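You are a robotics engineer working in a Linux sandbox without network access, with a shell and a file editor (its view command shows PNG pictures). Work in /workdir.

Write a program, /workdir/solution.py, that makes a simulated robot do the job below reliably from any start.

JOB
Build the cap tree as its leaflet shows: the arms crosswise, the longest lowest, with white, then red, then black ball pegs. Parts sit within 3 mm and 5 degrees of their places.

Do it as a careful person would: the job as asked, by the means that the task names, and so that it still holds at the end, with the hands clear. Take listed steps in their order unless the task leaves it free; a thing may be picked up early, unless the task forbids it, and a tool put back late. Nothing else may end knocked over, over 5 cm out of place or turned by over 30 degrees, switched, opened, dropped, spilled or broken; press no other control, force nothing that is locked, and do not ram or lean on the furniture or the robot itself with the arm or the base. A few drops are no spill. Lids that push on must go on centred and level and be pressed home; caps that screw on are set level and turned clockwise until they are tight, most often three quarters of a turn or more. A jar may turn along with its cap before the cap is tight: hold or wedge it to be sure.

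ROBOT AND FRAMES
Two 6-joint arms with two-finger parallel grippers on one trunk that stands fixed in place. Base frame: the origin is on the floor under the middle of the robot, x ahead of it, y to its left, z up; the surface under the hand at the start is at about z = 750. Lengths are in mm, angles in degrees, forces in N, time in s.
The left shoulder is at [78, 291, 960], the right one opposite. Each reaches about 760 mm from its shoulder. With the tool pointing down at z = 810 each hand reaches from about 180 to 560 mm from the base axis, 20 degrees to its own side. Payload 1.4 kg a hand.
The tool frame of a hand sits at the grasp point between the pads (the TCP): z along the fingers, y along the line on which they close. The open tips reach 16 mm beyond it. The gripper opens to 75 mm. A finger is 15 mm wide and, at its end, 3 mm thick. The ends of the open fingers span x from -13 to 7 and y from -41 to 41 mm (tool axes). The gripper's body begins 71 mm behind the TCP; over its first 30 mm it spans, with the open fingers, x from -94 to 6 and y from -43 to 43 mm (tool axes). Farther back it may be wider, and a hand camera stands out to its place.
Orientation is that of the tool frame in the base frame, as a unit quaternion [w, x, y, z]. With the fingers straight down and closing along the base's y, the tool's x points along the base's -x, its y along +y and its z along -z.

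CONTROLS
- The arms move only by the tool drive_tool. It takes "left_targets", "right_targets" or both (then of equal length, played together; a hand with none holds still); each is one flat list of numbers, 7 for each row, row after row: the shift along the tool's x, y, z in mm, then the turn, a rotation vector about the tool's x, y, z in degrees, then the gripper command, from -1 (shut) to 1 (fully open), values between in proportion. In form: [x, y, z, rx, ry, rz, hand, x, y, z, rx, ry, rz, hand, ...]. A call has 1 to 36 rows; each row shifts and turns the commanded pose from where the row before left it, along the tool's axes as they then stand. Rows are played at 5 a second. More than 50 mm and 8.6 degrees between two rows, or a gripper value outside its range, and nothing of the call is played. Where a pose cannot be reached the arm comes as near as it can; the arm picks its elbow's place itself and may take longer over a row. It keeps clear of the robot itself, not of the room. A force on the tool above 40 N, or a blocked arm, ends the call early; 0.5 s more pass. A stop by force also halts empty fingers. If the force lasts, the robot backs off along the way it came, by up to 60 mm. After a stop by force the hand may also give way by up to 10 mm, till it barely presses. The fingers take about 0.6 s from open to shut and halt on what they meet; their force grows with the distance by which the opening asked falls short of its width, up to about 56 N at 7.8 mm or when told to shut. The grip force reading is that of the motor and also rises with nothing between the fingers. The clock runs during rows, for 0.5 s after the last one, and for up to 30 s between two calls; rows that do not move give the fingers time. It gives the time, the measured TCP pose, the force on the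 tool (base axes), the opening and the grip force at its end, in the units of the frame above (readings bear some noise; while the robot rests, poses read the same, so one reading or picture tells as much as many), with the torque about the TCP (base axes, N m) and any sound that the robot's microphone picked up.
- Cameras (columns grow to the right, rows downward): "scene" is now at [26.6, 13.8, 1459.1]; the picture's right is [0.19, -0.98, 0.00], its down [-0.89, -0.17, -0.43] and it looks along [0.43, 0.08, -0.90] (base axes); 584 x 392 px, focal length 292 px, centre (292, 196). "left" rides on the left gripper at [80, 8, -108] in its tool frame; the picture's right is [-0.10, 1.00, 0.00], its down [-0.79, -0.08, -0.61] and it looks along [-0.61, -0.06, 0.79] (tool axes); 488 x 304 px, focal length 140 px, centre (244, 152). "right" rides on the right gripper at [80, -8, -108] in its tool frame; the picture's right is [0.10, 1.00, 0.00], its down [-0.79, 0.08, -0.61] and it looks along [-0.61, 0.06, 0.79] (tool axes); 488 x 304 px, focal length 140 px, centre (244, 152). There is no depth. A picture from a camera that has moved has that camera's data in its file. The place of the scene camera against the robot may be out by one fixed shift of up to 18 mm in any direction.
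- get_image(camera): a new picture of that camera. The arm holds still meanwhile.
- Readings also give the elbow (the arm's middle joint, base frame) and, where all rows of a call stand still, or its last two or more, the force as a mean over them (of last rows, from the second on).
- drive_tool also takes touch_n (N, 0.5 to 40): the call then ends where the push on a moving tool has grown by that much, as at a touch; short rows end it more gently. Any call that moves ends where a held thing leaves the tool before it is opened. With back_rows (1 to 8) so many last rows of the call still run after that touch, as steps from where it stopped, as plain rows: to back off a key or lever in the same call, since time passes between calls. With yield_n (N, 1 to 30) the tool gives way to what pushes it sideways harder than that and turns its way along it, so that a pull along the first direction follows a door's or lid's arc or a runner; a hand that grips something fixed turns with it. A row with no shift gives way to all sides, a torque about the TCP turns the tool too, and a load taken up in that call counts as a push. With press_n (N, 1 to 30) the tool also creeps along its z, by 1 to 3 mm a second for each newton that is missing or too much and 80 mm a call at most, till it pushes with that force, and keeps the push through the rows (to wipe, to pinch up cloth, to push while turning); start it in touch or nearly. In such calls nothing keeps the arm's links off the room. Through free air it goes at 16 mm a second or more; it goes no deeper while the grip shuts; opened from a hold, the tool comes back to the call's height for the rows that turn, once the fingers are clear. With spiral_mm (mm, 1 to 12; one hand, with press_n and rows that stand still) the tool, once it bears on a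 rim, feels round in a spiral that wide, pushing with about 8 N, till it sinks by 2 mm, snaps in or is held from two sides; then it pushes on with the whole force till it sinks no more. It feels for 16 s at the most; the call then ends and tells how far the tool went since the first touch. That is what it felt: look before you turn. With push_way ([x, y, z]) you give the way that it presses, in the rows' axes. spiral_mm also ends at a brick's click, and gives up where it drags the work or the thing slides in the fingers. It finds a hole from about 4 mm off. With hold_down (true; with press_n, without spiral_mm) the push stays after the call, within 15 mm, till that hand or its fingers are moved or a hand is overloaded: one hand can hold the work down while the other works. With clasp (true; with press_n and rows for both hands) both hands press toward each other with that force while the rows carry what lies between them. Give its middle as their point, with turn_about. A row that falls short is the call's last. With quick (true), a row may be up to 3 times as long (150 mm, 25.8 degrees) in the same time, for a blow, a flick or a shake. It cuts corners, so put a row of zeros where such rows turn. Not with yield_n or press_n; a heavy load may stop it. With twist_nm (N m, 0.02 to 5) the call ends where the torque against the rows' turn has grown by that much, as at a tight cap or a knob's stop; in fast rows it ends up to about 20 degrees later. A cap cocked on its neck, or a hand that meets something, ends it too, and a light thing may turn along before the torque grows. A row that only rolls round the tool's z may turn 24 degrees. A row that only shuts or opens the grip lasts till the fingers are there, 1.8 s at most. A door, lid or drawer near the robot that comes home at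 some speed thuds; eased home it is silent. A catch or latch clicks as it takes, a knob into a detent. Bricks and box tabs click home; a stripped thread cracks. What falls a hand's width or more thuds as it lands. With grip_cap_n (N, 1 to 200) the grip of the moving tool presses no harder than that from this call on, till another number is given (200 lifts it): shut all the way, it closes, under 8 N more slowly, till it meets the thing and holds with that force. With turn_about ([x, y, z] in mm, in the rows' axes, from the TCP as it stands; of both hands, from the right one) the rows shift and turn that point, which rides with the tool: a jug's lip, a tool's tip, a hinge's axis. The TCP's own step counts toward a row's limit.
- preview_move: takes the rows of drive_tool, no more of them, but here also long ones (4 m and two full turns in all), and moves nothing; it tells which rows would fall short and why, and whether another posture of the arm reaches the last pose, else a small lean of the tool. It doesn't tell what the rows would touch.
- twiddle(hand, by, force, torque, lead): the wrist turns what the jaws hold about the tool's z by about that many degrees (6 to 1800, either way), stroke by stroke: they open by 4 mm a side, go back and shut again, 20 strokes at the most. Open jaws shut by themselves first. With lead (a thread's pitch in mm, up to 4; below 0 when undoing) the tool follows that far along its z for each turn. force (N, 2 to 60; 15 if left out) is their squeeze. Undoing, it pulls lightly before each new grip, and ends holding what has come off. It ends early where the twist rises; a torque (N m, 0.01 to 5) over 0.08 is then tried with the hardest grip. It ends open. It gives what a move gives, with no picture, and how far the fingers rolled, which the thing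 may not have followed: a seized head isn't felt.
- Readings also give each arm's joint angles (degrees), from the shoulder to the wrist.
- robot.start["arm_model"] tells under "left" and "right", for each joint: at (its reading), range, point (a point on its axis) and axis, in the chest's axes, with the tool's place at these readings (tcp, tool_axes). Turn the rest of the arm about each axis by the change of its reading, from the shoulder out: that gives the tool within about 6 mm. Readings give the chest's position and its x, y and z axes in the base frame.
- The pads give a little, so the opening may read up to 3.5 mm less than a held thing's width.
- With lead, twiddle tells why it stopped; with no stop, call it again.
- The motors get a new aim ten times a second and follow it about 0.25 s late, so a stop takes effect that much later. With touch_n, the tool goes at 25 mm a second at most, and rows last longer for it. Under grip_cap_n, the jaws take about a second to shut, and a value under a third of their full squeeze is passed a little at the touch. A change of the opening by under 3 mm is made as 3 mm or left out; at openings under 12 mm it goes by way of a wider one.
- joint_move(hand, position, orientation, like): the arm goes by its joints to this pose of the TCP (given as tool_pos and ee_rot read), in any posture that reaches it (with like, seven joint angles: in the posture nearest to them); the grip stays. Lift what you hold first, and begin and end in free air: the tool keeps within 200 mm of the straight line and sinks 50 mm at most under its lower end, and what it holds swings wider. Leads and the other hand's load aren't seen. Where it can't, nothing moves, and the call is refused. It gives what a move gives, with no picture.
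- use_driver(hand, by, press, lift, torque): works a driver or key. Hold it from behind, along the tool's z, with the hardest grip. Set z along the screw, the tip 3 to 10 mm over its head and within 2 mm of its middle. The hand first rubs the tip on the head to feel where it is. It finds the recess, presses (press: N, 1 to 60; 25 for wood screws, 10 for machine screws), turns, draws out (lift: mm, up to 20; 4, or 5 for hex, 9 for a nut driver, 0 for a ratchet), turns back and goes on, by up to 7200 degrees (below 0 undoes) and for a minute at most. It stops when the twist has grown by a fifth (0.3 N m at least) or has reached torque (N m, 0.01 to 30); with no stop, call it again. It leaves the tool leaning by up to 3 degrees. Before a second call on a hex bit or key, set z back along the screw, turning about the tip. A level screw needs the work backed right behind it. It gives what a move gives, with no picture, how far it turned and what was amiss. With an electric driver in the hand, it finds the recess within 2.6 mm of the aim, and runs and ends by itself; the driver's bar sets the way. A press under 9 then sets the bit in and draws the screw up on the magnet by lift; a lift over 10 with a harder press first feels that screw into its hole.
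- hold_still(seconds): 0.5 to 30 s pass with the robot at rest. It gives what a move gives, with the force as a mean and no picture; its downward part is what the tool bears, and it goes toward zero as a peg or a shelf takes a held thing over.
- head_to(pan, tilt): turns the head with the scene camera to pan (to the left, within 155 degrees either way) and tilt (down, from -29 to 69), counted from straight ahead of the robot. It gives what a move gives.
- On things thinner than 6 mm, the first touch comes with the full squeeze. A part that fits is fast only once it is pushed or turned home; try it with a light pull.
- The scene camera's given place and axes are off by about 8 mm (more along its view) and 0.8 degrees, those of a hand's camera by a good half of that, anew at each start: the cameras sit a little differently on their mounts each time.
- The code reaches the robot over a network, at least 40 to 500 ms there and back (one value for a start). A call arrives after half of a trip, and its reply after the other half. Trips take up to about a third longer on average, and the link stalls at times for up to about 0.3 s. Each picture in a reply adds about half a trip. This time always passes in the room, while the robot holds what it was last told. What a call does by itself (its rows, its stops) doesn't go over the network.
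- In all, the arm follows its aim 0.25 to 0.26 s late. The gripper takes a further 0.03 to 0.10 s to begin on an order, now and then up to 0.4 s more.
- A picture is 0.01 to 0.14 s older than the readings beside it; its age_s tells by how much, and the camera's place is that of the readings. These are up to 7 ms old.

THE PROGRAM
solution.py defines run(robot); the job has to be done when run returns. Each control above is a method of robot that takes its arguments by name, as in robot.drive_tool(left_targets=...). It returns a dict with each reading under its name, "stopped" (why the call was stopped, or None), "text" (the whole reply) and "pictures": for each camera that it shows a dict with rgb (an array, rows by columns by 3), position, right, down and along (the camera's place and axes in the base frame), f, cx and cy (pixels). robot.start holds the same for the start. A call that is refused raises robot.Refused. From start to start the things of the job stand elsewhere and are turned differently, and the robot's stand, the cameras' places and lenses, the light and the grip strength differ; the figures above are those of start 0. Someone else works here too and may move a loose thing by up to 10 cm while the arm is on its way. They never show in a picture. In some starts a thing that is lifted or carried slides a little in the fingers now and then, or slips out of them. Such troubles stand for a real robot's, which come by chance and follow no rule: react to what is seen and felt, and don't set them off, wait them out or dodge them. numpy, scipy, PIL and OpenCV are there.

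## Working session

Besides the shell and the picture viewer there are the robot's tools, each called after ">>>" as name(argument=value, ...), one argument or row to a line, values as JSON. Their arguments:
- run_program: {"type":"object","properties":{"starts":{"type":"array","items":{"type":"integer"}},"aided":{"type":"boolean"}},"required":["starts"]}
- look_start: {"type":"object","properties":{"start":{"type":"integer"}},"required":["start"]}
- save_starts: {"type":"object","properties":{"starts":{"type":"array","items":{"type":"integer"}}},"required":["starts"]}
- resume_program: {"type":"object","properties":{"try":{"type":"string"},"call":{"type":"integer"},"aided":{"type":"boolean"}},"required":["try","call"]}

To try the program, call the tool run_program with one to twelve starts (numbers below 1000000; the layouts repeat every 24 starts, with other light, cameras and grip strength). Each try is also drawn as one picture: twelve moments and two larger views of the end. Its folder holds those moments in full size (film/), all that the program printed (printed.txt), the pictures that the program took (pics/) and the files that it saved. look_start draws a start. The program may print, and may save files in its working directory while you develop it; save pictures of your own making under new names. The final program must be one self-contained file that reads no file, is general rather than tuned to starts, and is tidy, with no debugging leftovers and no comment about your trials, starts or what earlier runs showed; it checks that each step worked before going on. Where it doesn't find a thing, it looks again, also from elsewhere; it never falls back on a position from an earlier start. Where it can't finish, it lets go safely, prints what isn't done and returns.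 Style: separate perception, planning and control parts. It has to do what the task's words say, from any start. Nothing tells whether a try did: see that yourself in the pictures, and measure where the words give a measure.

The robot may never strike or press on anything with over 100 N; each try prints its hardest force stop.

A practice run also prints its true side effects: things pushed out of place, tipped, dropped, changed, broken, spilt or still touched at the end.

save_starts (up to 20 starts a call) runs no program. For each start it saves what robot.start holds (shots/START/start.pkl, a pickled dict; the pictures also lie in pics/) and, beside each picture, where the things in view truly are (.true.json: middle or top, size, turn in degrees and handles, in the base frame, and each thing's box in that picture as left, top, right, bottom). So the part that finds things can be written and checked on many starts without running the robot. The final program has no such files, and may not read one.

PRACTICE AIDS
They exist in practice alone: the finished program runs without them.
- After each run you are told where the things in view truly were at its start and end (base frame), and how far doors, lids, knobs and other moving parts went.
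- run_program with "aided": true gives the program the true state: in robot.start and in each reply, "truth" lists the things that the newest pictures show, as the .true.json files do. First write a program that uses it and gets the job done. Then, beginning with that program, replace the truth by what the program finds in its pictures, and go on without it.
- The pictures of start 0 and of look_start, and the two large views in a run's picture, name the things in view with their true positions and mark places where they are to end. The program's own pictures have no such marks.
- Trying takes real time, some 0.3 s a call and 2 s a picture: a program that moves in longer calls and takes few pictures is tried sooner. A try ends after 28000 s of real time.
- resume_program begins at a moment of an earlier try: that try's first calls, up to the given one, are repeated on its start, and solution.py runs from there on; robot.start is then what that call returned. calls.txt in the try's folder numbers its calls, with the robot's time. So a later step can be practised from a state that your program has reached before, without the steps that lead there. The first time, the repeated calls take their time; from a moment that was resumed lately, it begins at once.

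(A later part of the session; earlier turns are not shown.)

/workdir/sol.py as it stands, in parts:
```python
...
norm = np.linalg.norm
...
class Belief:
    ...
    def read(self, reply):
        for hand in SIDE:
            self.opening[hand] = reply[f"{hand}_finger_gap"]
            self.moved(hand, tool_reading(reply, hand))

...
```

View /workdir/m.png

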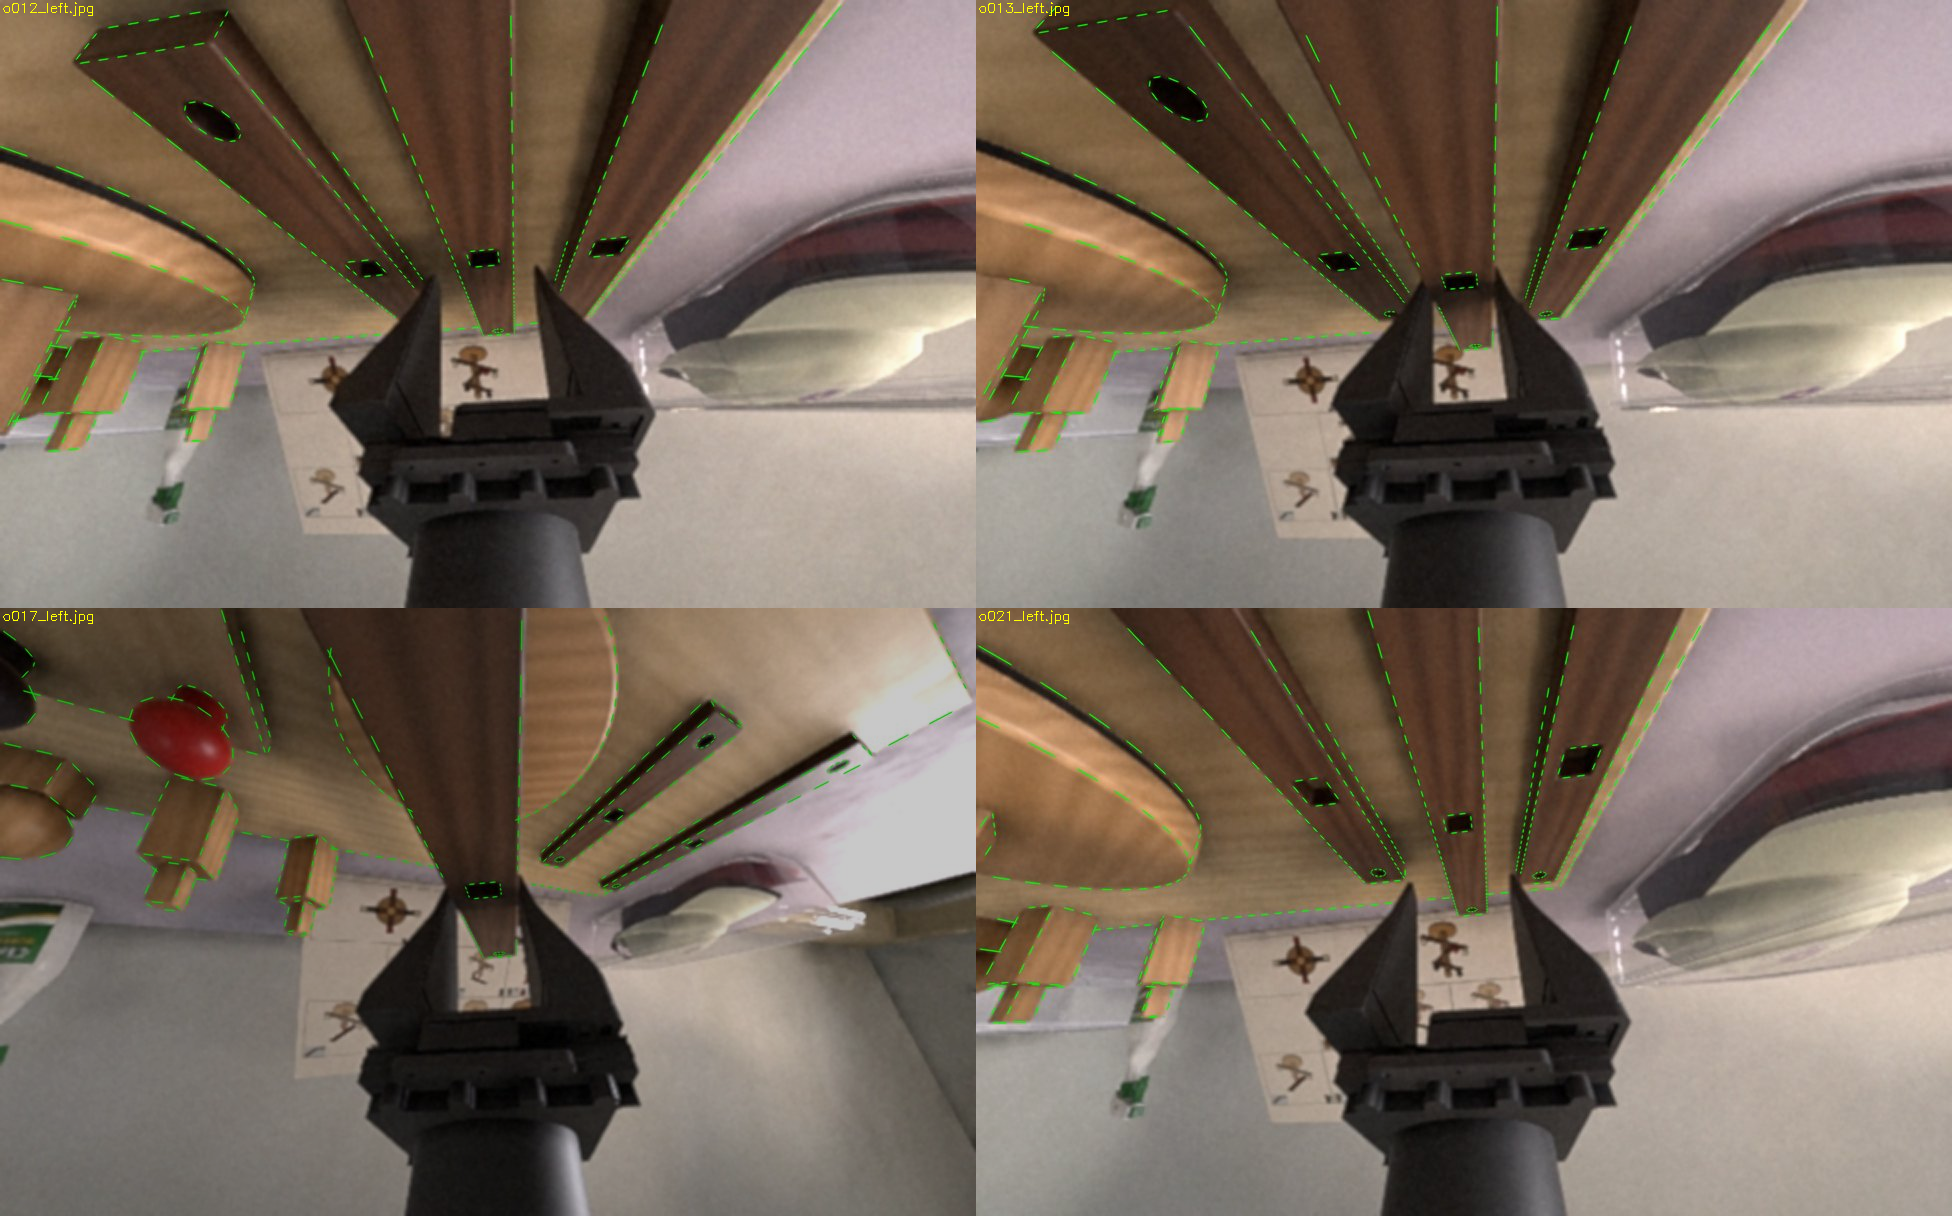

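```bash
cd /workdir && sed -n 40,48p runs/033_start103/log.txt | cut -c1-200; cat src/d_belief.py
```

```text
   cands block(626,-412,768 t81) 0.60 0.47 7;
   cands top(772,42,790 t1) 0.27 0.38 -8; top(571,-336,777 t72) 0.31 0.33 -17;
PLAN la 0.5 bb 0.2 wp 0.0 wp 2.5 ma 0.6 bb 7.0 rp 1.7 rp 0.8 sa 6.6 tt 1.3 bp 3.0 bp 0.7
MOVE long arm [510.6 278.6 765.1] left cost 0.5 direct griptilt 29 op 51 z [ 50.   0. -87.] [ 44.  25. -87.]
play left 3 {} lag [-0.7  0.1 -0.3 -0.  -0.1 -0.1] F [-0.5 -0.8 -0.1] gap 51.90 False
play right 9 {} lag [ 0.6  0.3  1.4  0.1 -0.2  0.3] F [ 0.2 -0.8 -0.6] gap 74.90 False
play left 13 {} lag [-0.3 -1.   0.6  0.1 -0.   0. ] F [-3.2  0.6  1.1] gap 51.90 False
look 9 left t180 reg 0.70 bb:86/92 la:77/94! ff:74/85 ma:91/92 sa:78/89 bb:83/93 bb:81/94
   recapture long arm here 35.2 0.80 best 35.2 0.80 c0.95 [ 0.1 -0.   0.1 -0.  -0.2  0.1] False
# =============================================================================
# Perception: what is believed about the robot and the things
# =============================================================================

ARM_ERRORS = {"base": spread(7, 1.2), "joints": np.diag([1.0, 2, 2, 2, 2, 2]) ** 2, "flange": spread(2, 0.5),
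              "drift": spread(1.5, 0.25), "mount": spread(4, 0.6)}
ORIGIN = np.zeros(3)


def tool_reading(reply, hand):
    w, x, y, z = reply[f"{hand}_ee_rot"]
    return pose(Rotation.from_quat([x, y, z, w]).as_matrix(), reply[f"{hand}_tool_pos"])


def to_base(T, centre, pivot):
    """Matrix that restates a twist about `centre` of frame T as one about the pivot in base axes."""
    return carry_over(pivot - apply(T, centre)) @ np.kron(np.eye(2), T[:3, :3])


class Belief:
    """A Kalman filter over the poses of the things and the errors of the arms and cameras.

    Each source of error has six terms. `sway` says how they move a frame: a hand, a camera
    ("camera", name) or a body.
    """

    def __init__(self, start):
        self.P, self.slots, self.error, self.bodies = np.zeros((0, 0)), {}, {}, []
        self.joints, self.opening, self.mount = {}, {}, {}
        for hand in SIDE:
            for name, covariance in ARM_ERRORS.items():
                self._open((hand, name), covariance)
            self.mount[hand] = inv(tool_reading(start, hand)) @ camera_pose(start["pictures"][hand])
        self._open(("scene", "mount"), spread(13, 1.0))
        self.mount["scene"] = camera_pose(start["pictures"]["scene"])
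        self.read(start)

    def _open(self, key, covariance):
        n = len(self.P)
        self.slots[key], self.error[key] = slice(n, n + 6), np.zeros(6)
        self.P = np.pad(self.P, (0, 6))
        self.P[n:, n:] = covariance

    def add(self, body, covariance, seen_by=None):
        """Take in a body; the covariance is about its centre, in base axes, as against `seen_by`."""
        self._open(body, np.zeros((6, 6)))
        self.bodies.append(body)
        if seen_by:
            self._restate(body, self.sway(seen_by, body.centre))
        self.loosen(body, covariance)

    def forget(self, body):
        self.bodies.remove(body)
        gone = self.slots.pop(body)
        self.P = np.delete(np.delete(self.P, gone, 0), gone, 1)
        self.slots = {key: slice(6 * k, 6 * k + 6) for k, key in enumerate(self.slots)}

    def loosen(self, body, covariance):
        """Allow for the body having moved by a twist about its centre (base axes)."""
        A = np.kron(np.eye(2), body.T[:3, :3].T)
        self.P[self.slots[body], self.slots[body]] += A @ covariance @ A.T

    def _restate(self, body, sway):
        F = np.eye(len(self.P))
        F[self.slots[body]] = np.kron(np.eye(2), body.T[:3, :3].T) @ sway
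        self.P = F @ self.P @ F.T

    def attach(self, body, parent):
        """Let the body ride with another parent from now on."""
        self._restate(body, self.sway(body, body.centre) - self.sway(parent, body.centre))
        body.parent, body.local = parent, inv(self.frame(parent)) @ body.T

    def displace(self, body, T, covariance):
        """Take in that the body has moved, to about T."""
        body.local = inv(self.frame(body.parent)) @ T
        self._refresh()
        self.loosen(body, covariance)

    def family(self, body):
        """The body and all that it bears."""
        return [body] + [member for rider in self.riders(body) for member in self.family(rider)]

    def of_kind(self, name):
        return [body for body in self.bodies if name in (body.name, body.kind)]

    def riders(self, parent):
        return [body for body in self.bodies if body.parent == parent]

    # ---- the arms

    def read(self, reply):
        for hand in SIDE:
            self.opening[hand] = reply[f"{hand}_finger_gap"]
            self.moved(hand, tool_reading(reply, hand))

    def moved(self, hand, reading):
        q, drift = inverse(hand, reading), self.slots[hand, "drift"]
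        keep = np.exp(-norm(q - self.joints.get(hand, q)) / 30)
        self.P[drift] *= keep
        self.P[:, drift] *= keep
        self.P[drift, drift] += (1 - keep ** 2) * ARM_ERRORS["drift"]
        self.error[hand, "drift"] *= keep
        self.joints[hand] = q
        self._refresh()

    def _ends(self, hand):
        return (twist(self.error[hand, "base"], SHOULDER[hand]),
                twist(self.error[hand, "flange"] + self.error[hand, "drift"], ORIGIN))

    def arm(self, hand, q):
        """Like `forward`, but where the arm truly is at these joint readings."""
        base, flange = self._ends(hand)
        T, places, axes = forward(hand, q + self.error[hand, "joints"])
        return base @ T @ flange, apply(base, places), axes @ base[:3, :3].T

    def joints_for(self, hand, T):
        """The joint readings at which the tool truly is at T."""
        base, flange = self._ends(hand)
        return inverse(hand, inv(base) @ T @ inv(flange)) - self.error[hand, "joints"]

    # ---- frames

    def frame(self, frame):
        if frame is None:
            return np.eye(4)
        if isinstance(frame, Body):
            return self.frame(frame.parent) @ frame.local
        if frame in SIDE:
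            return self.arm(frame, self.joints[frame])[0]
        name = frame[1]
        return self.frame(name if name in SIDE else None) @ self.mount[name] @ twist(self.error[name, "mount"], ORIGIN)

    def sway(self, frame, pivot):
        """The frame's twist about the pivot for each error term."""
        H = np.zeros((6, len(self.P)))
        if isinstance(frame, Body):
            H = self.sway(frame.parent, pivot)
            H[:, self.slots[frame]] = to_base(frame.T, frame.shape.centre, pivot)
        elif frame in SIDE:
            T, places, axes = self.arm(frame, self.joints[frame])
            H[:, self.slots[frame, "base"]] = carry_over(pivot - SHOULDER[frame])
            H[:, self.slots[frame, "joints"]] = np.c_[np.radians(np.cross(axes, pivot - places)), axes].T
            H[:, self.slots[frame, "flange"]] = H[:, self.slots[frame, "drift"]] = to_base(T, ORIGIN, pivot)
        elif frame is not None:
            name = frame[1]
            H = self.sway(name if name in SIDE else None, pivot)
            H[:, self.slots[name, "mount"]] = to_base(self.frame(frame), ORIGIN, pivot)
        return H

    def between(self, frame, other, pivot):
        """Sway and covariance of one frame against another."""
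        H = self.sway(frame, pivot) - self.sway(other, pivot)
        return H, H @ self.P @ H.T

    def _refresh(self):
        for body in self.bodies:
            body.T = self.frame(body)

    # ---- learning

    def learn(self, H, information, pull, floor):
        """Take in a measured twist H x, given in information form, with a floor under its noise."""
        soften = np.linalg.inv(np.eye(len(H)) + information @ floor)
        information, pull = soften @ information, soften @ pull
        gain = self.P @ H.T @ np.linalg.inv(np.eye(len(H)) + information @ H @ self.P @ H.T)
        change = gain @ pull
        self.P = self.P - gain @ information @ H @ self.P
        self.P = (self.P + self.P.T) / 2
        for key, slot in self.slots.items():
            if isinstance(key, Body):
                key.local = key.local @ twist(change[slot], key.shape.centre)
            else:
                self.error[key] += change[slot]
        self._refresh()

    def settle(self, H, values, deviations):
        """Take in that H x has these values, each within its deviation."""
        weights = np.diag(np.asarray(deviations, float) ** -2)
        self.learn(H, weights, weights @ values, 0 * weights)
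```

```bash
cd /workdir && cat src/e_tracking.py
```

```text
# =============================================================================
# Perception: following the known things from picture to picture
# =============================================================================

BOARD_POINTS = np.array(list(product(range(-165, 170, 15), range(-300, 305, 15), [8.5])), float)
# A part that has slid home looks nearer to its seat than this: sideways, in height (mm) and in angle (degrees).
SEATED = np.array([8.0, 4.5, 8.0])
# The foot's post shows its heading poorly (degrees); once it bears an arm, the arm is the better guide.
POST_DOUBT = 1.0, 20.0


def sight_noise(view, body):
    """What a fit can't be trusted on: a fraction of a pixel, and the range told from a small outline."""
    sight = body.centre - view.eye
    distance, radius = norm(sight), body.shape.radius
    pixel = distance / view.f
    range_noise = 0.25 * pixel * max(1.0, distance / radius)
    noise = spread(0.15 * pixel, np.degrees(0.25 * pixel / radius))
    noise[:3, :3] += np.outer(sight, sight) * (range_noise / distance) ** 2
    return noise


def colour_match(view, body, blockers):
    """The share of the body's visible surface that has its colour, and the size of that in pixels."""
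    shape = body.shape
    points, normals = apply(body.T, shape.skin + 0.5 * shape.normals), shape.normals @ body.T[:3, :3].T
    sight = view.eye - points
    facing = (normals * sight).sum(1) / norm(sight, axis=1)
    points = points[(facing > 0.4) & view.sees(points, list(blockers) + [body.solid])]
    if not len(points):
        return 0.0, 0.0
    uv, depth = view.project(points)
    return view.sample(uv, view.shares[body.colour]).mean(), ((6 * view.f / depth) ** 2).sum()


def lengthwise_error(view, bar, blockers):
    """How far along its length an arm lies from where it is believed to, and how plain that is.

    Its long edges look the same wherever it lies along them, so this goes by its holes and ends.
    """
    x, shifts, half = np.arange(-300, 301), np.arange(-130, 131), ARM_LENGTH[bar.name] / 2
    points = apply(bar.T, np.array(list(product(x, (-12.5, 0, 12.5), [ARM_THICK]))))
    uv, seen = view.project(points)[0].reshape(-1, 3, 2), view.sees(points, blockers).reshape(-1, 3).all(1)
    weight = seen * np.minimum(norm(np.gradient(uv[:, 1], axis=0), axis=1), 1)
    tones, wood = view.sample(uv, view.tones), view.sample(uv[:, ::2], view.shares[bar.colour]).mean(1)
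    hole = np.minimum(norm((tones[:, ::2] - tones[:, 1:2]) * [1, 2, 2], axis=2).min(1), 0.8)
    along = np.abs(x - shifts[:, None])
    holes = (along < SOCKET / 2) | (np.abs(along - half + HOLE_INSET) < HOLE_RADIUS)
    scores = holes @ (weight * (hole - 0.3)) + 0.12 * (along < half) @ (weight * (wood - 0.5))
    note("   lengthwise", shifts[scores.argmax()], scores.max() - scores[shifts == 0][0])  #DBG
    return shifts[scores.argmax()], scores.max() - scores[np.abs(shifts) < 3].max()


class Tracker:
    """Brings pictures into the belief."""

    def __init__(self, belief):
        self.belief, self.board_tone = belief, {}
        self.finger_fits = dict.fromkeys(SIDE, 0)

    @property
    def board(self):
        return self.belief.of_kind("board")[0]

    def frame(self, camera, picture):
        """The view of a new picture, with the robot masked out."""
        belief, view = self.belief, View(camera, picture)
        if camera in SIDE:
            belief.moved(camera, view.T @ inv(belief.mount[camera]))
            self._fit_fingers(view)
        else:
            belief.mount[camera] = view.T
        self._mask_robot(view)
        return view

    def absorb(self, view):
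        """Learn from a view. Its `fits` then tell how each body in sight matched."""
        self._register(view)
        self._sort_colours(view)
        order = sorted(self.belief.bodies, key=lambda b: -b.shape.radius)
        view.fits = {body: self.measure(view, body) for body in order if body.parent not in SIDE}
        view.anchor = inv(self.board.T) @ view.T
        return view

    def renew(self, views):
        """Bring earlier views in line with where the board is now believed to be."""
        for view in views:
            view.T = self.board.T @ view.anchor
        return views

    def rest_on_ground(self, body):
        """Take in that a body which stands about upright on the table or the board does so exactly."""
        base, board = body.T[:3, 3], self.board
        ground, level, deviations = None, TABLE_Z, (0.3, 0.03, 0.03)
        if body is not board:
            sole = body.shape.skin[body.shape.skin[:, 2] < 0.5]
            outside = board.distance(at_level(apply(body.T, sole)[:, :2], board.T[2, 3] + 4))
            on_board, off_board = (outside < 0).mean() > 0.6, outside.min() > 2
            in_rack = min(norm((apply(board.T, [*hole, 0]) - base)[:2]) for hole in RACK_HOLES) < 9
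            ground, level = board, board.T[2, 3] + 8 * on_board + 2 * (in_rack and body.kind == "peg")
            if not (on_board or off_board) or abs(base[2] - level) > 6 or angle(body.axis, Z) > 12:
                return
            deviations = {"peg": (0.3, 0.5, 0.5), "foot": (0.3, 0.05, 0.05)}.get(body.kind, (0.3, 0.2, 0.2))
        H = self.belief.between(body, ground, base)[0][2:5]
        self.belief.settle(H, np.r_[level - base[2], rotvec(turn_onto(body.axis, Z))[:2]], deviations)

    def adopt(self, place):
        """If a loose part sits home at a place of the tree, make it that place's part. Returns whether one does."""
        place.part = None
        if place.base in self.belief.bodies:
            for body in self.belief.of_kind(place.name):
                off = place.offset(body, place.seat)
                if body.parent is None and ([norm(off[:2]), abs(off[2]), norm(off[3:])] < SEATED).all():
                    place.part = body
                    self.belief.attach(body, place.base)
                    self.rest_in_seat(place)
                    return True
        return False

    def rest_in_seat(self, place):
        """Take in that a seated part has no more play against its base than the fit leaves."""
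        part, seat = place.part, place.seat
        H = self.belief.between(part, place.base, seat[:3, 3])[0][:5]
        play = np.array([0.5, 0.5, 0.3, 0.4, 0.4]) * (2 if part.kind == "peg" else 1)
        self.belief.settle(H, -place.offset(part, seat)[:5], play)

    def rest_in_jaws(self, body):
        """Take in that the faces of a squared part lie flat on the pads; one that was gripped askew may have turned."""
        belief, tool = self.belief, self.belief.frame(body.parent)[:3, :3]
        faces = np.vstack([body.T[:3, :3].T, -body.T[:3, :3].T])
        askew = rotvec(turn_onto(faces[(faces @ tool[:, 1]).argmax()], tool[:, 1]))
        belief.loosen(body, spread(norm(askew) / 10, norm(askew) / 2.5))
        note("   askew", body.name, askew @ tool)  #DBG
        if norm(askew) < 7:
            H = belief.between(body, body.parent, body.centre)[0][3:]
            belief.settle(tool.T[::2] @ H, tool.T[::2] @ askew, (1.0, 1.0))

    def _aim(self, view):
        view.T = self.belief.frame(("camera", view.camera))

    def _mask_robot(self, view):
        self._aim(view)
        view.mask_shape(CHEST, CHEST_MARGIN, [body for body in self.belief.bodies if body.kind != "board"])
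        for hand in SIDE:
            T, places, axes = self.belief.arm(hand, self.belief.joints[hand])
            opening = self.belief.opening[hand]
            if hand == view.camera:
                for hull in gripper_hulls(opening):
                    view.paint(view.free, apply(T, hull), 0)
            else:
                spheres = gripper_spheres(opening)
                view.mask_spheres(apply(T, spheres[:, :3]), spheres[:, 3] + 6)
                view.mask_spheres(*link_spheres(places, axes))

    def _fit_fingers(self, view):
        """Find how the camera sits on its gripper, from the first pictures of the empty fingers."""
        belief, hand = self.belief, view.camera
        if self.finger_fits[hand] >= 5 or belief.riders(hand) or belief.opening[hand] < 30:
            return
        self._aim(view)
        T = belief.frame(hand)
        H, S = belief.between(hand, ("camera", hand), T[:3, 3])
        ends = finger_edges(belief.opening[hand])
        fit = Fit([view], lambda _, motion: [apply(motion @ T, p) for p in ends], T[:3, 3], S + spread(1, 0.2))
        if fit.quality > 0.6:
            self.finger_fits[hand] += 1
            belief.learn(H, fit.information, fit.pull, spread((1, 1, 2.5), 1, T[:3, :3]))

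    def _register(self, view):
        """Place the camera against all the things at rest, taken as one."""
        belief = self.belief
        self._aim(view)
        H, S = belief.between(self.board, ("camera", view.camera), view.eye)
        resting = [body.solid for body in belief.bodies if body.parent not in SIDE]
        carried = [body.solid for body in belief.bodies if body.parent in SIDE]
        fit = fit_things([view], resting, view.eye, 1.5 * S + spread(1, 0.2), carried)
        view.registration = fit  #DBG
        if fit.size > 20 and fit.quality > 0.3:
            belief.learn(H, fit.information, fit.pull, spread(2, 0.4))
        self._aim(view)

    def _sort_colours(self, view):
        points = apply(self.board.T, BOARD_POINTS)
        steep = view.eye[2] - points[:, 2] > 0.6 * norm(view.eye - points, axis=1)
        points = points[steep & view.sees(points, [body.solid for body in self.belief.bodies])]
        if len(points) > 150 or (len(points) and view.camera not in self.board_tone):
            self.board_tone[view.camera] = np.median(view.sample(view.project(points)[0], view.tones), 0)
        view.sort_colours(self.board_tone.get(view.camera, self.board_tone["scene"]), self.board)

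    def match(self, view, body, slack=0.0):
        """Fit one body where it is expected, give or take `slack`."""
        belief = self.belief
        self._aim(view)
        H, S = belief.between(body, ("camera", view.camera), body.centre)
        others = [other.solid for other in belief.bodies if other is not body]
        fit = fit_things([view], [body.solid], body.centre, 2 * S + spread(0.7, 0.3) + slack, others)
        fit.sway, fit.strayed = H, fit.misfit(S + 3 * sight_noise(view, body)) > 4.5
        fit.colour, fit.pixels = colour_match(view, Body(body.name, fit.motion @ body.T), others)
        plain = fit.colour > 0.2 or body.kind == "board" or (fit.size > 9 and fit.quality > 0.7)
        fit.found = fit.size > 5 and fit.quality > 0.4 and plain
        return fit

    def measure(self, view, body, fit=None):
        """Learn from a good match of one body. One that is far off is put down to the body having moved."""
        fit = fit or self.match(view, body)
        if fit.found:
            if fit.strayed and body.kind != "board":
                self.belief.loosen(body, np.outer(fit.twist, fit.twist) + np.diag(fit.twist ** 2) / 4)
            noise = sight_noise(view, body)
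            if body.kind == "foot":
                noise[5, 5] += POST_DOUBT[bool(self.belief.riders(body))] ** 2
            self.belief.learn(fit.sway, fit.information, fit.pull, noise)
            self._aim(view)
        return fit

    def prefer(self, view, body, T, head_start=0.0):
        """Take the body to be at about T, if it matches there better than where it is believed to be. Says if so."""
        others, near = [other.solid for other in self.belief.bodies if other is not body], spread(0.7, 1)
        self._aim(view)
        here, there = (fit_things([view], [(body.shape, P)], body.centre, near, others) for P in (body.T, T))
        note("   prefer %.1f %.2f / %.1f %.2f" % (here.score, here.quality, there.score, there.quality), gap_between(body.T, there.motion @ T, body.centre))  #DBG
        better = there.quality > 0.4 and there.score + head_start > here.score
        if better:
            self.belief.displace(body, there.motion @ T, near / 4)
        return better

    def recapture(self, view, body, slack, tries=24, shift=(0, 0, 0)):
        """Look for a body, with all that it bears, that may have moved by as much as `slack`, or just by `shift`.

        The belief changes only where another pose matches clearly better. Returns whether it did.
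        """
        belief, pivot = self.belief, body.centre
        family = belief.family(body)
        others = [other.solid for other in belief.bodies if other not in family]
        near = 2 * belief.between(body, ("camera", view.camera), pivot)[1] + spread(0.7, 0.3)
        self._aim(view)

        def attempt(motion, prior):
            fit = fit_things([view], [(b.shape, motion @ b.T) for b in family], apply(motion, pivot), prior, others)
            return fit.score, fit.quality, fit.motion @ motion

        here = attempt(np.eye(4), near)
        guesses = np.random.default_rng(0).multivariate_normal(np.zeros(6), slack, tries)
        guesses[0] = *shift, 0, 0, 0
        score, quality, motion = max((attempt(twist(d, pivot), near + slack / 8) for d in guesses), key=lambda a: a[0])
        colour = colour_match(view, Body(body.name, motion @ body.T), others)[0]
        moved = score > here[0] + 4 + 0.15 * abs(here[0]) and quality > max(0.5, here[1] + 0.08) and colour > 0.3
        note("   recapture", body.name, "here %.1f %.2f" % here[:2], "best %.1f %.2f c%.2f" % (score, quality, colour), gap_between(body.T, motion @ body.T, pivot), moved)  #DBG
        if moved:
            finer = [attempt(twist(d / 3, apply(motion, pivot)) @ motion, near) for d in guesses[1:13]]
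            motion = max([(score, quality, motion)] + finer, key=lambda a: a[0])[2]
            belief.displace(body, motion @ body.T, slack / 30)
            self.measure(view, body)
        slid, evidence = lengthwise_error(view, body, others) if body.kind == "arm" else (0, 0)
        if evidence > 1 and self.prefer(view, body, shifted(body.T, slid * body.T[:3, 0]), evidence):
            belief.loosen(body, spread((3, 1, 0.5), 0.5, body.T[:3, :3]))
            self.measure(view, body)
            return True
        return moved
```

```bash
cd /workdir && python3 - <<'E'
import re,glob,numpy as np
rows=[]
for f in sorted(glob.glob('runs/0[23]*_start*/log.txt')):
    t=open(f).read()
    for m in re.finditer(r'ready (long|medium|short) arm off.*relerr \[([^\]]*)\]',t):
        v=np.array(m.group(2).split(),float); rows.append((f[5:-8],m.group(1),v))
print(len(rows))
for k in ('long','medium','short'):
    V=np.array([v for _,n,v in rows if n==k]); print(k,len(V),'mean',V.mean(0).round(2),'sd',V.std(0).round(2), 'p90', np.percentile(abs(V),90,axis=0).round(1))
for f,n,v in rows:
    if np.linalg.norm(v[:3])>2.8: print(f,n,v)
E
sed -n 1,200p src/m_handling.py
```

```text
422
long 209 mean [-1.12 -0.64 -0.47  0.32 -1.1 ] sd [5.72 2.28 0.89 1.15 1.19] p90 [15.3  4.   1.7  1.9  2. ]
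medium 113 mean [-0.32  0.48 -0.49  0.22 -1.02] sd [1.45 1.28 0.76 0.89 0.97] p90 [2.5 2.3 1.5 1.4 2.2]
short 100 mean [-0.07  0.01 -0.15 -0.01 -0.93] sd [1.35 1.1  0.69 1.   0.69] p90 [2.2 1.7 1.2 1.6 2. ]
020_start16 long [ 2.7  0.  -1.1 -0.2 -0.9]
020_start16 medium [-2.8 -0.6  0.8  0.4 -0.8]
020_start18 long [ 2.   2.2 -0.9 -1.  -3. ]
020_start22 medium [ 0.7  3.5 -1.1  1.2 -0.9]
020_start23 medium [-1.4 -0.7  3.  -0.2 -1.9]
021_start10 long [ 2.7 -1.2 -0.8 -0.3  0.2]
021_start10 medium [-1.7 -2.4 -0.6 -0.3 -1. ]
021_start10 short [ 2.9  0.5 -1.2 -0.5 -0.1]
021_start17 medium [-1.4  2.3 -1.6  2.7  0. ]
021_start18 long [-2.3 -5.5 -1.7  2.8 -2.9]
021_start18 long [ 1.3 -3.9  0.6  3.  -3. ]
021_start18 long [ 0.8 -3.2  0.3  3.  -3.1]
021_start18 long [ 0.6  2.4  3.4  3.  -3. ]
021_start2 medium [-3.2  0.   1.8 -1.1 -3.8]
021_start2 medium [-3.2  1.1 -1.7 -1.  -4. ]
021_start2 medium [-3.3  0.2 -1.6 -1.1 -3.7]
021_start2 medium [-3.   0.7 -0.8 -1.8 -4.1]
021_start23 short [-2.9 -0.8 -0.3 -0.3 -1.9]
021_start23 short [-3.3 -1.5 -0.1 -1.2 -2. ]
021_start23 short [-3.8 -1.4 -0.3 -0.2 -1.9]
021_start23 short [-4.2 -2.1 -0.1 -1.2 -2.2]
021_start23 short [-4.  -1.9  0.2 -0.1 -1.9]
022_start52 long [ 0.5 -3.3 -1.9 -0.  -0.9]
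022_start52 long [ 0.3 -3.4 -2.1  0.  -0.8]
022_start52 long [-0.7 -5.  -1.4 -0.  -1.1]
022_start52 long [ 0.2 -3.7 -2.   0.1 -1.2]
022_start55 long [ 1.5  0.6 -2.9 -0.  -1.2]
022_start59 medium [ 1.8 -0.2 -2.3  1.  -2.1]
022_start60 long [-2.1  3.1  1.2 -0.2 -5.8]
022_start60 long [-2.4  1.5  0.5 -0.2 -6.2]
022_start60 long [-4.8 -0.4  0.4 -0.1 -6.9]
022_start60 long [-3.6 -1.  -0.7  0.7 -6.9]
022_start60 short [ 0.   2.7 -0.8  0.7 -0. ]
022_start67 long [-0.9  3.2  1.1 -1.1 -0.9]
022_start67 long [-0.4  2.9  0.2 -1.2 -0.9]
023_start33 long [ 3.2  0.3 -0.4  2.1  0. ]
023_start33 long [ 2.7 -2.3 -0.2  0.9  0.1]
023_start33 long [ 2.8 -1.2 -0.6  0.9  0. ]
023_start53 long [ 3.3 -0.1 -1.1 -1.1 -0.9]
023_start54 long [ 2.6  0.1 -1.4 -0.8  0.1]
023_start65 medium [-1.7  3.7 -0.8  1.6 -1.3]
023_start65 medium [-1.3  3.4 -0.2  1.1 -0.7]
023_start65 medium [-3.   2.2 -1.2  1.2 -0.9]
023_start65 medium [-2.3  3.  -0.2  1.6 -1.1]
023_start65 medium [-2.1  2.6 -1.   1.4 -1.2]
023_start65 medium [-2.5  2.4 -1.3  1.3 -0.9]
023_start65 short [-2.2 -2.3  0.2 -0.2 -0. ]
024_start18 long [-0.7 -4.8 -0.4  3.   0.3]
024_start18 long [-1.  -3.9 -0.2  2.8 -1.1]
024_start18 long [-1.1 -5.1  0.1  2.1 -0.8]
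024_start18 long [ 1.1 -3.8 -0.3  2.9  0.2]
024_start18 long [-0.4 -5.2  0.   2.8  0.3]
024_start18 long [ 0.8 -4.2  0.1  3.  -1.1]
024_start18 long [ 0.1 -5.  -0.2  3.  -1.1]
024_start18 long [ 0.5 -3.8 -0.3  2.9  0.2]
024_start18 long [ 0.7 -5.   0.2  2.9  0.1]
024_start18 medium [-0.5  2.9  0.6 -0.6 -0.8]
024_start18 short [-2.5 -1.6 -0.8 -1.2 -0. ]
024_start50 long [ 0.3  3.   0.9  0.8 -0.7]
024_start54 long [-0.9 -3.6  0.5 -0.9 -0.2]
024_start54 long [-1.5 -3.9  0.7 -0.2 -0.1]
025_start18 long [ 0.5 -3.5 -1.5  1.3 -1. ]
025_start18 long [ 0.1 -3.2 -0.9  1.1 -1. ]
025_start18 long [-0.8 -4.  -1.1  0.9 -0.9]
025_start18 long [-0.2 -4.8 -0.6  0.9 -0.9]
025_start18 long [ 1.1 -4.4 -0.6  1.1  0.2]
025_start18 long [-0.4 -4.3 -0.9  1.1 -1. ]
025_start18 long [ 0.8 -3.3 -0.8  1.7 -1.1]
025_start18 long [-0.6 -4.  -0.8  2.1 -0.8]
025_start18 long [-0.3 -3.5 -0.2  1.9 -0.9]
025_start54 long [ 2.6  1.  -0.8 -0.1 -1. ]
026_start18 long [-1.7 -4.4 -0.9  2.7 -1.9]
026_start18 long [ 0.2 -3.2 -0.6  2.8 -1.9]
026_start23 medium [-2.1  2.1 -0.1  0.1  0.1]
026_start23 medium [-1.3  3.6 -0.7  0.2  0.1]
026_start49 long [ 3.3  0.7 -0.  -0.8 -1. ]
026_start49 long [ 3.1  0.1 -0.5 -1.1 -1.1]
026_start49 long [ 2.7 -0.5 -0.7 -1.  -0.9]
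026_start49 long [ 2.7 -2.7  0.5 -1.3 -0.6]
026_start49 long [ 3.3 -1.  -0.1 -0.8 -0.7]
026_start49 long [ 3.  -0.8  0.2 -1.  -1.1]
026_start49 long [ 3.5 -0.8  0.1 -1.1 -1.1]
026_start49 long [ 3.8  0.5 -0.4 -0.3 -1. ]
026_start49 long [ 3.5 -1.  -0.3 -0.9 -1.1]
026_start49 long [ 3.  -0.3 -0.5 -0.9 -1. ]
026_start49 long [ 3.8  0.7  0.   0.2 -0.9]
026_start49 long [ 3.5  0.  -0.2  0.1 -1. ]
026_start49 long [ 4.1 -0.3  0.3  0.2 -1. ]
026_start49 medium [ 1.6  2.3  0.2  0.3 -2.2]
026_start52 long [ 1.  -2.  -2.   1.1 -0.9]
026_start52 short [ 2.6  1.3 -0.  -2.  -1.2]
026_start52 short [ 3.2  1.4  0.2 -0.9 -1.1]
026_start62 short [-0.1 -2.1  2.1 -1.9 -0.7]
027_start23 medium [ 1.9 -2.  -0.9  1.  -0.9]
027_start52 long [ 0.5 -2.3 -2.3 -0.1 -0.1]
027_start52 long [ 0.  -4.  -2.2  0.2 -0.8]
027_start52 long [-0.8 -4.3 -2.  -0.1 -1. ]
027_start52 long [ 0.8 -2.8 -1.9 -0.1 -1. ]
028_start72 long [ 3.2 -1.1 -0.3  1.1 -0.9]
028_start72 long [ 1.2 -3.  -0.5  0.3 -0.8]
028_start72 medium [-2.8  0.3 -0.7 -0.7  0.2]
028_start79 medium [-1.5  2.1 -1.6  0.7 -1.9]
028_start81 long [-15.2   2.6  -0.1   0.7  -3.8]
028_start81 long [-17.3   2.3  -1.    1.   -2. ]
028_start81 long [-18.    2.5   0.6   0.7  -2. ]
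028_start81 long [-17.    4.7  -0.8   1.   -0.9]
028_start81 long [-17.7   2.9   0.5   0.9  -0.8]
028_start81 long [-16.5   4.2   0.2   1.   -0.9]
028_start81 long [-16.3   3.    0.2   1.1  -0.8]
028_start81 long [-17.6   1.3   0.4   1.   -0.9]
028_start81 long [-16.4   2.8   0.2   0.7  -1.9]
028_start81 long [-17.    2.1   0.9   0.3  -0.8]
028_start81 long [-16.8   2.9  -0.7   0.7  -0.8]
028_start81 long [-15.9   3.   -0.4   0.9  -1. ]
028_start81 long [-16.    2.9   0.    1.2  -1. ]
028_start81 long [-16.    2.4  -0.2   1.   -1.9]
028_start81 long [-15.9   3.6  -0.1   1.   -0.9]
028_start81 long [-15.5   3.2   0.6   1.1  -0.9]
028_start81 long [-15.7   4.2  -0.3   0.7  -1.9]
028_start81 long [-16.6   2.7  -0.1   0.9  -2. ]
028_start81 long [-15.2   2.7   0.3   1.2  -1.9]
028_start81 long [-15.8   3.9  -0.2   1.   -1.7]
028_start81 long [-16.6   2.6   0.3   0.8  -1. ]
028_start81 long [-15.1   3.8   0.3   0.7  -0.9]
028_start81 long [-17.1   2.9  -0.4  -0.1  -0.9]
028_start81 long [-16.5   1.8  -0.2  -0.1  -1. ]
028_start83 long [-0.6 -3.4 -1.6  0.1  0.1]
028_start83 medium [ 3.5  1.1 -1.8  2.1 -1. ]
028_start83 medium [ 3.1 -0.7 -1.2  1.4  0. ]
028_start83 medium [ 2.5 -2.1 -1.3  1.2 -0.1]
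028_start85 long [ 2.  -2.9 -0.3 -1.  -2. ]
028_start85 long [ 1.9 -3.1 -1.  -0.9 -2. ]
028_start85 long [ 2.7 -4.1  0.  -1.1 -1.9]
028_start85 long [ 2.  -3.4 -0.8 -1.1 -0.9]
028_start92 long [ 2.3 -0.5 -1.7 -1.2 -1. ]
029_start101 long [ 2.9  0.2 -1.2 -0.3  0.1]
029_start101 medium [-3.1  0.8 -0.7 -0.3 -0.9]
029_start83 long [-1.4 -3.2 -0.6  0.9 -0.8]
029_start83 long [-1.  -2.8 -1.3  0.1 -1. ]
029_start83 long [-1.3 -3.5 -1.   0.2 -0.9]
029_start83 long [-0.6 -2.7 -1.5  0.1 -0.9]
031_start103 long [ 3.4  1.9 -2.1  1.9  0.1]
031_start103 long [ 5.2  1.5 -0.6 -0.7 -1. ]
032_start103 long [ 4.   2.4 -1.7 -0.8  0.1]
032_start103 long [ 2.8 -0.6 -2.1 -0.2  0. ]
033_start102 long [-0.9 -4.  -0.8 -0.2  0.1]
033_start102 long [-1.9 -4.7 -0.3 -0.7  0.2]
033_start102 long [-1.1 -2.9 -0.5  0.   0. ]
033_start102 long [-0.7 -3.7 -1.1 -0.1  0.2]
033_start103 long [ 5.4  2.3 -3.9 -0.3 -1. ]
033_start112 long [ 1.9 -2.1 -2.8  0.1 -0.9]
033_start127 long [ 0.8  2.  -1.8 -1.   0.1]
# =============================================================================
# Control: picking up, seating and letting go
# =============================================================================

PROBE_DEPTH, CHAMFER, PUSH_LAG, TOUCH_FORCE, RELIEF = 6.0, 1.4, 3.5, 4.5, 6.0
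# How far the camera may misjudge a held part's range, and how much nearer than it is a ball looks.
RANGE_DOUBT, BALL_BIAS = 4.0, 0.9
# Degrees: a turn that takes up all of an arm's play on its tenon, and how far pictures may misjudge the foot.
FEEL_TURN, HEADING_DOUBT = 5.6, 3.5
# Where a part is tried when it does not go in: along the camera's sight, across it, and turned.
PECKS = [(0, 0, 0), (0, 0, 0), (-1.8, 0, 0), (1.8, 0, 0), (0, 1.8, 2), (0, -1.8, -2), (0, 0, 0), (-3.4, 0, 0),
         (3.4, 0, 0), (-1.9, -2, 2), (1.9, 2, -2), (-1.9, 2, 0), (1.9, -2, 0), (0, 3.5, 0), (0, -3.5, 0)]


class Handler:
    """One hand at work on one body.

    `target` is the tool pose that it is working toward, `grasp` the body's pose in the hand that this was planned for.
    Below the level `bed` the body is on its support or in its seat.
    """

    def __init__(self, rig, hand, body, grips):
        self.rig, self.belief, self.tracker = rig, rig.belief, rig.tracker
        self.hand, self.arm, self.body, self.grips = hand, rig.arms[hand], body, grips
        self.target, self.grasp, self.bed, self.engaged, self.failures = None, None, 0.0, False, 0

    @property
    def holding(self):
        return self.body in self.belief.riders(self.hand)

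    # ---- picking up

    def _reach(self, grip, look):
        """Bring the hand to this grip on the body; `look` is called at the halts on the way."""
        body = self.body

        def tool(share):
            T = body.T @ grip
            return shifted(T, share * self.grips.retreat(T, body.T))

        self.target = tool(0)
        self.arm.set_opening(self.grips.opening)
        self.rig.travel(self.hand, self.belief.joints_for(self.hand, tool(1)))
        for share, within in ((0.4, 1.5), (0, 0.5)):
            look()
            self.engaged = True
            self.arm.settle(tool(share), within)

    def shove(self, grip, place):
        """Push the body along the ground to the place, and see where it has got to."""
        arm, body = self.arm, self.body
        self._reach(grip, lambda: self.rig.look(self.hand))
        slack = spread((5, 6, 0.3), (0.3, 0.3, 4), body.T[:3, :3])
        way = place.T[:3, 3] - body.T[:3, 3]
        self.belief.displace(body, place.T, slack)
        arm.slide(shifted(arm.tool, way + PUSH_GAP * unit(way)), 5.0)
        arm.slide(shifted(arm.tool, -PUSH_GAP * unit(way)))
        self.get_clear()
        self.tracker.recapture(self.rig.look(self.hand), body, 4 * slack)
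        debug_body(self.rig, "shoved", body)  #DBG

    def drag(self, grip, place):
        """Slide a body that is too heavy to lift along the board to the place, with some of its weight taken."""
        arm, body = self.arm, self.body
        self._take(grip)
        try:
            arm.push(shifted(arm.tool, RELIEF * Z), 3)
            for _ in range(2):
                arm.push(place.T @ inv(body.local), 6)
            arm.relax()
        finally:
            self._give_up()
        self.get_clear()
        self.tracker.recapture(self.rig.look(self.hand), body, spread((5, 5, 1), (1, 1, 5)), 6)
        self.tracker.rest_on_ground(body)
        debug_body(self.rig, "dragged", body)  #DBG

    def swing(self, grip, place, yaw):
        """Take a seated peg, and with it turn its arm by that angle within the play of the arm's seat."""
        bar, pivot = place.base, place.base.centre
        self._take(grip)
        place.part = None
        self.arm.settle(turned(self.arm.tool, yaw, pivot), 0.4)
        self.belief.displace(bar, turned(bar.T, yaw, pivot), spread(0.2, (0.3, 0.3, 0.6)))
        self._release(place)

    def pick(self, grip):
        """Take the body at this grip and lift it."""
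        arm, body = self.arm, self.body
        self._take(grip)
        self._withdraw(shifted(arm.tool, lift_from(body.T) * Z))
        self.engaged = False
        view = self.rig.look(self.hand)
        self.tracker.recapture(view, body, self._slip(), 10)
        self._check_load(view, self.tracker.measure(view, body))
        debug_body(self.rig, "held", body)  #DBG
        note("   local", body.name, np.degrees(np.arcsin(body.local[1, :3])))  #DBG

    def _confirm(self, planned):
        """Check with a picture that the body lies as it did when the grip was chosen."""
        body, view = self.body, self.rig.look(self.hand)
        slack = spread((12, 8, 0.5), (0.4, 0.7, 4), body.T[:3, :3])
        fit = view.fits[body]
        if self.tracker.recapture(view, body, slack if body.kind == "arm" else spread((7, 7, 1), (6, 6, 12)), 12):
            if body.kind == "arm":
                self.belief.loosen(body, spread(2, 2))
                self.tracker.rest_on_ground(body)
            fit = self.tracker.measure(view, body)
        debug_body(self.rig, "confirm q%.2f c%.2f" % (fit.quality, fit.colour), body)  #DBG
        if fit.pixels < 60 and not fit.found:
            raise Trouble(f"the {body.name} is hidden from the {self.hand} camera")
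        if not fit.found or fit.quality < 0.5:
            self.belief.forget(body)
            raise Misplaced(f"the {body.name} is not where it was")
        if self.rig.lost():
            raise Misplaced("something has been moved")
        off = gap_between(planned, body.T, body.centre)
        if norm(off[:3]) > 8 or norm(off[3:]) > 12:
            raise Shifted(f"the {body.name} lies otherwise than thought")

    def _take(self, grip):
        """Bring the hand to this grip and shut the fingers on the body."""
        arm, body, belief, planned = self.arm, self.body, self.belief, self.body.T
        self._reach(grip, lambda: self._confirm(planned))
        arm.set_opening(0)
        if not WIDTH[body.kind] - 5 < arm.opening < self.grips.opening - JAW_ROOM + 4:
            belief.forget(body)
            raise Misplaced(f"the fingers missed the {body.name}")
        self.bed = body.T[2, 3] + 6
        belief.attach(body, self.hand)
        belief.loosen(body, spread((0.4, 2, 0.4), (2, 1, 2), arm.tool[:3, :3]))
        if body.kind in ("foot", "arm", "block"):
            self.tracker.rest_in_jaws(body)

    def _slip(self):
        """How the body can slide and turn between the pads."""
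        rocking = 6 if self.body.kind in ("peg", "top") else 1
        return spread((4, 0.5, 4), (rocking, 8, rocking), self.arm.tool[:3, :3])

    def _check_load(self, view, fit, needed=True):
        """A held body that should be in sight but does not match is looked for farther off."""
        if fit.size > 7 and not fit.found:
            if not self.tracker.recapture(view, self.body, 9 * self._slip(), 80) and needed:
                raise Trouble(f"the {self.body.name} is not seen in the hand")

    def _watch(self, place, touching=False):
        """Bring the belief about the held body and the one that takes it up to date.

        A body that seems to jump while it is half hidden in its seat has to be lifted and judged again.
        """
        tracker, body, view = self.tracker, self.body, self.rig.look(self.hand)
        expected = body.T
        if not tracker.recapture(view, body, self._slip(), 4):
            fit = tracker.match(view, body)
            note("   in hand q%.2f c%.2f" % (fit.quality, fit.colour), fit.twist, fit.strayed)  #DBG
            if fit.strayed:
                tracker.measure(view, body, fit)
            self._check_load(view, fit, place.depth > 0)
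        elif touching and norm(body.T[:3, 3] - expected[:3, 3]) > 5:
            self.belief.displace(body, expected, spread(0.5, 1))
            raise Shifted(f"the {body.name} may have slid in the fingers")
        debug_seat(self.rig, place, body)  #DBG
        before, now = apply(self.grasp, body.shape.centre), apply(body.local, body.shape.centre)
        if norm(now - before) > 10 or angle(self.grasp[:3, 2], body.local[:3, 2]) > 14:
            raise Shifted(f"the {body.name} has slid in the fingers")
        return view

    # ---- setting down

    def put(self, place, turn):
        """Set the held body at the place, turned there by `turn`, and let go of it."""
        def tool(height, aside=np.zeros(6)):
            seat = place.seat
            return twist(aside, seat[:3, 3]) @ shifted(seat @ turn, height * Z) @ inv(self.body.local)

        self.target, self.grasp = tool(0), self.body.local.copy()
        above = np.array([tool(place.depth + height) for height in (45, 34, 24, HOVER)])
        postures = self.belief.joints_for(self.hand, above)
        room = self.rig.room(self.hand).clearance(postures) + np.minimum(joint_margin(postures), 6) * 3
        self.rig.travel(self.hand, postures[room.argmax()])
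        self._find_base(place, self._watch(place))
        self.engaged, self.bed = True, place.mouth[2]
        self.arm.settle(tool(place.depth + 11), 2)
        self._watch(place)
        aside = self._enter(place, tool) if place.depth else np.zeros(6)
        self._lower(place, lambda height: tool(height, aside / 2))
        if place.base.kind == "arm":
            self._watch_touch(place)
            if norm(place.offset(self.body, place.seat)[:2]) > HOLE_RADIUS - 1:
                raise Trouble(f"the {self.body.name} has gone down beside its hole")
        if place.depth and self._sunk(place) < PROBE_DEPTH:
            raise Trouble(f"the {self.body.name} sticks at the mouth of its seat")
        if place.base.kind == "foot" and self.body.kind == "arm":
            self._feel_heading(place)
        self._release(place)

    def _find_base(self, place, view):
        """Make sure that the tree stands where it is believed to."""
        foot = place.support
        if foot.kind == "foot":
```

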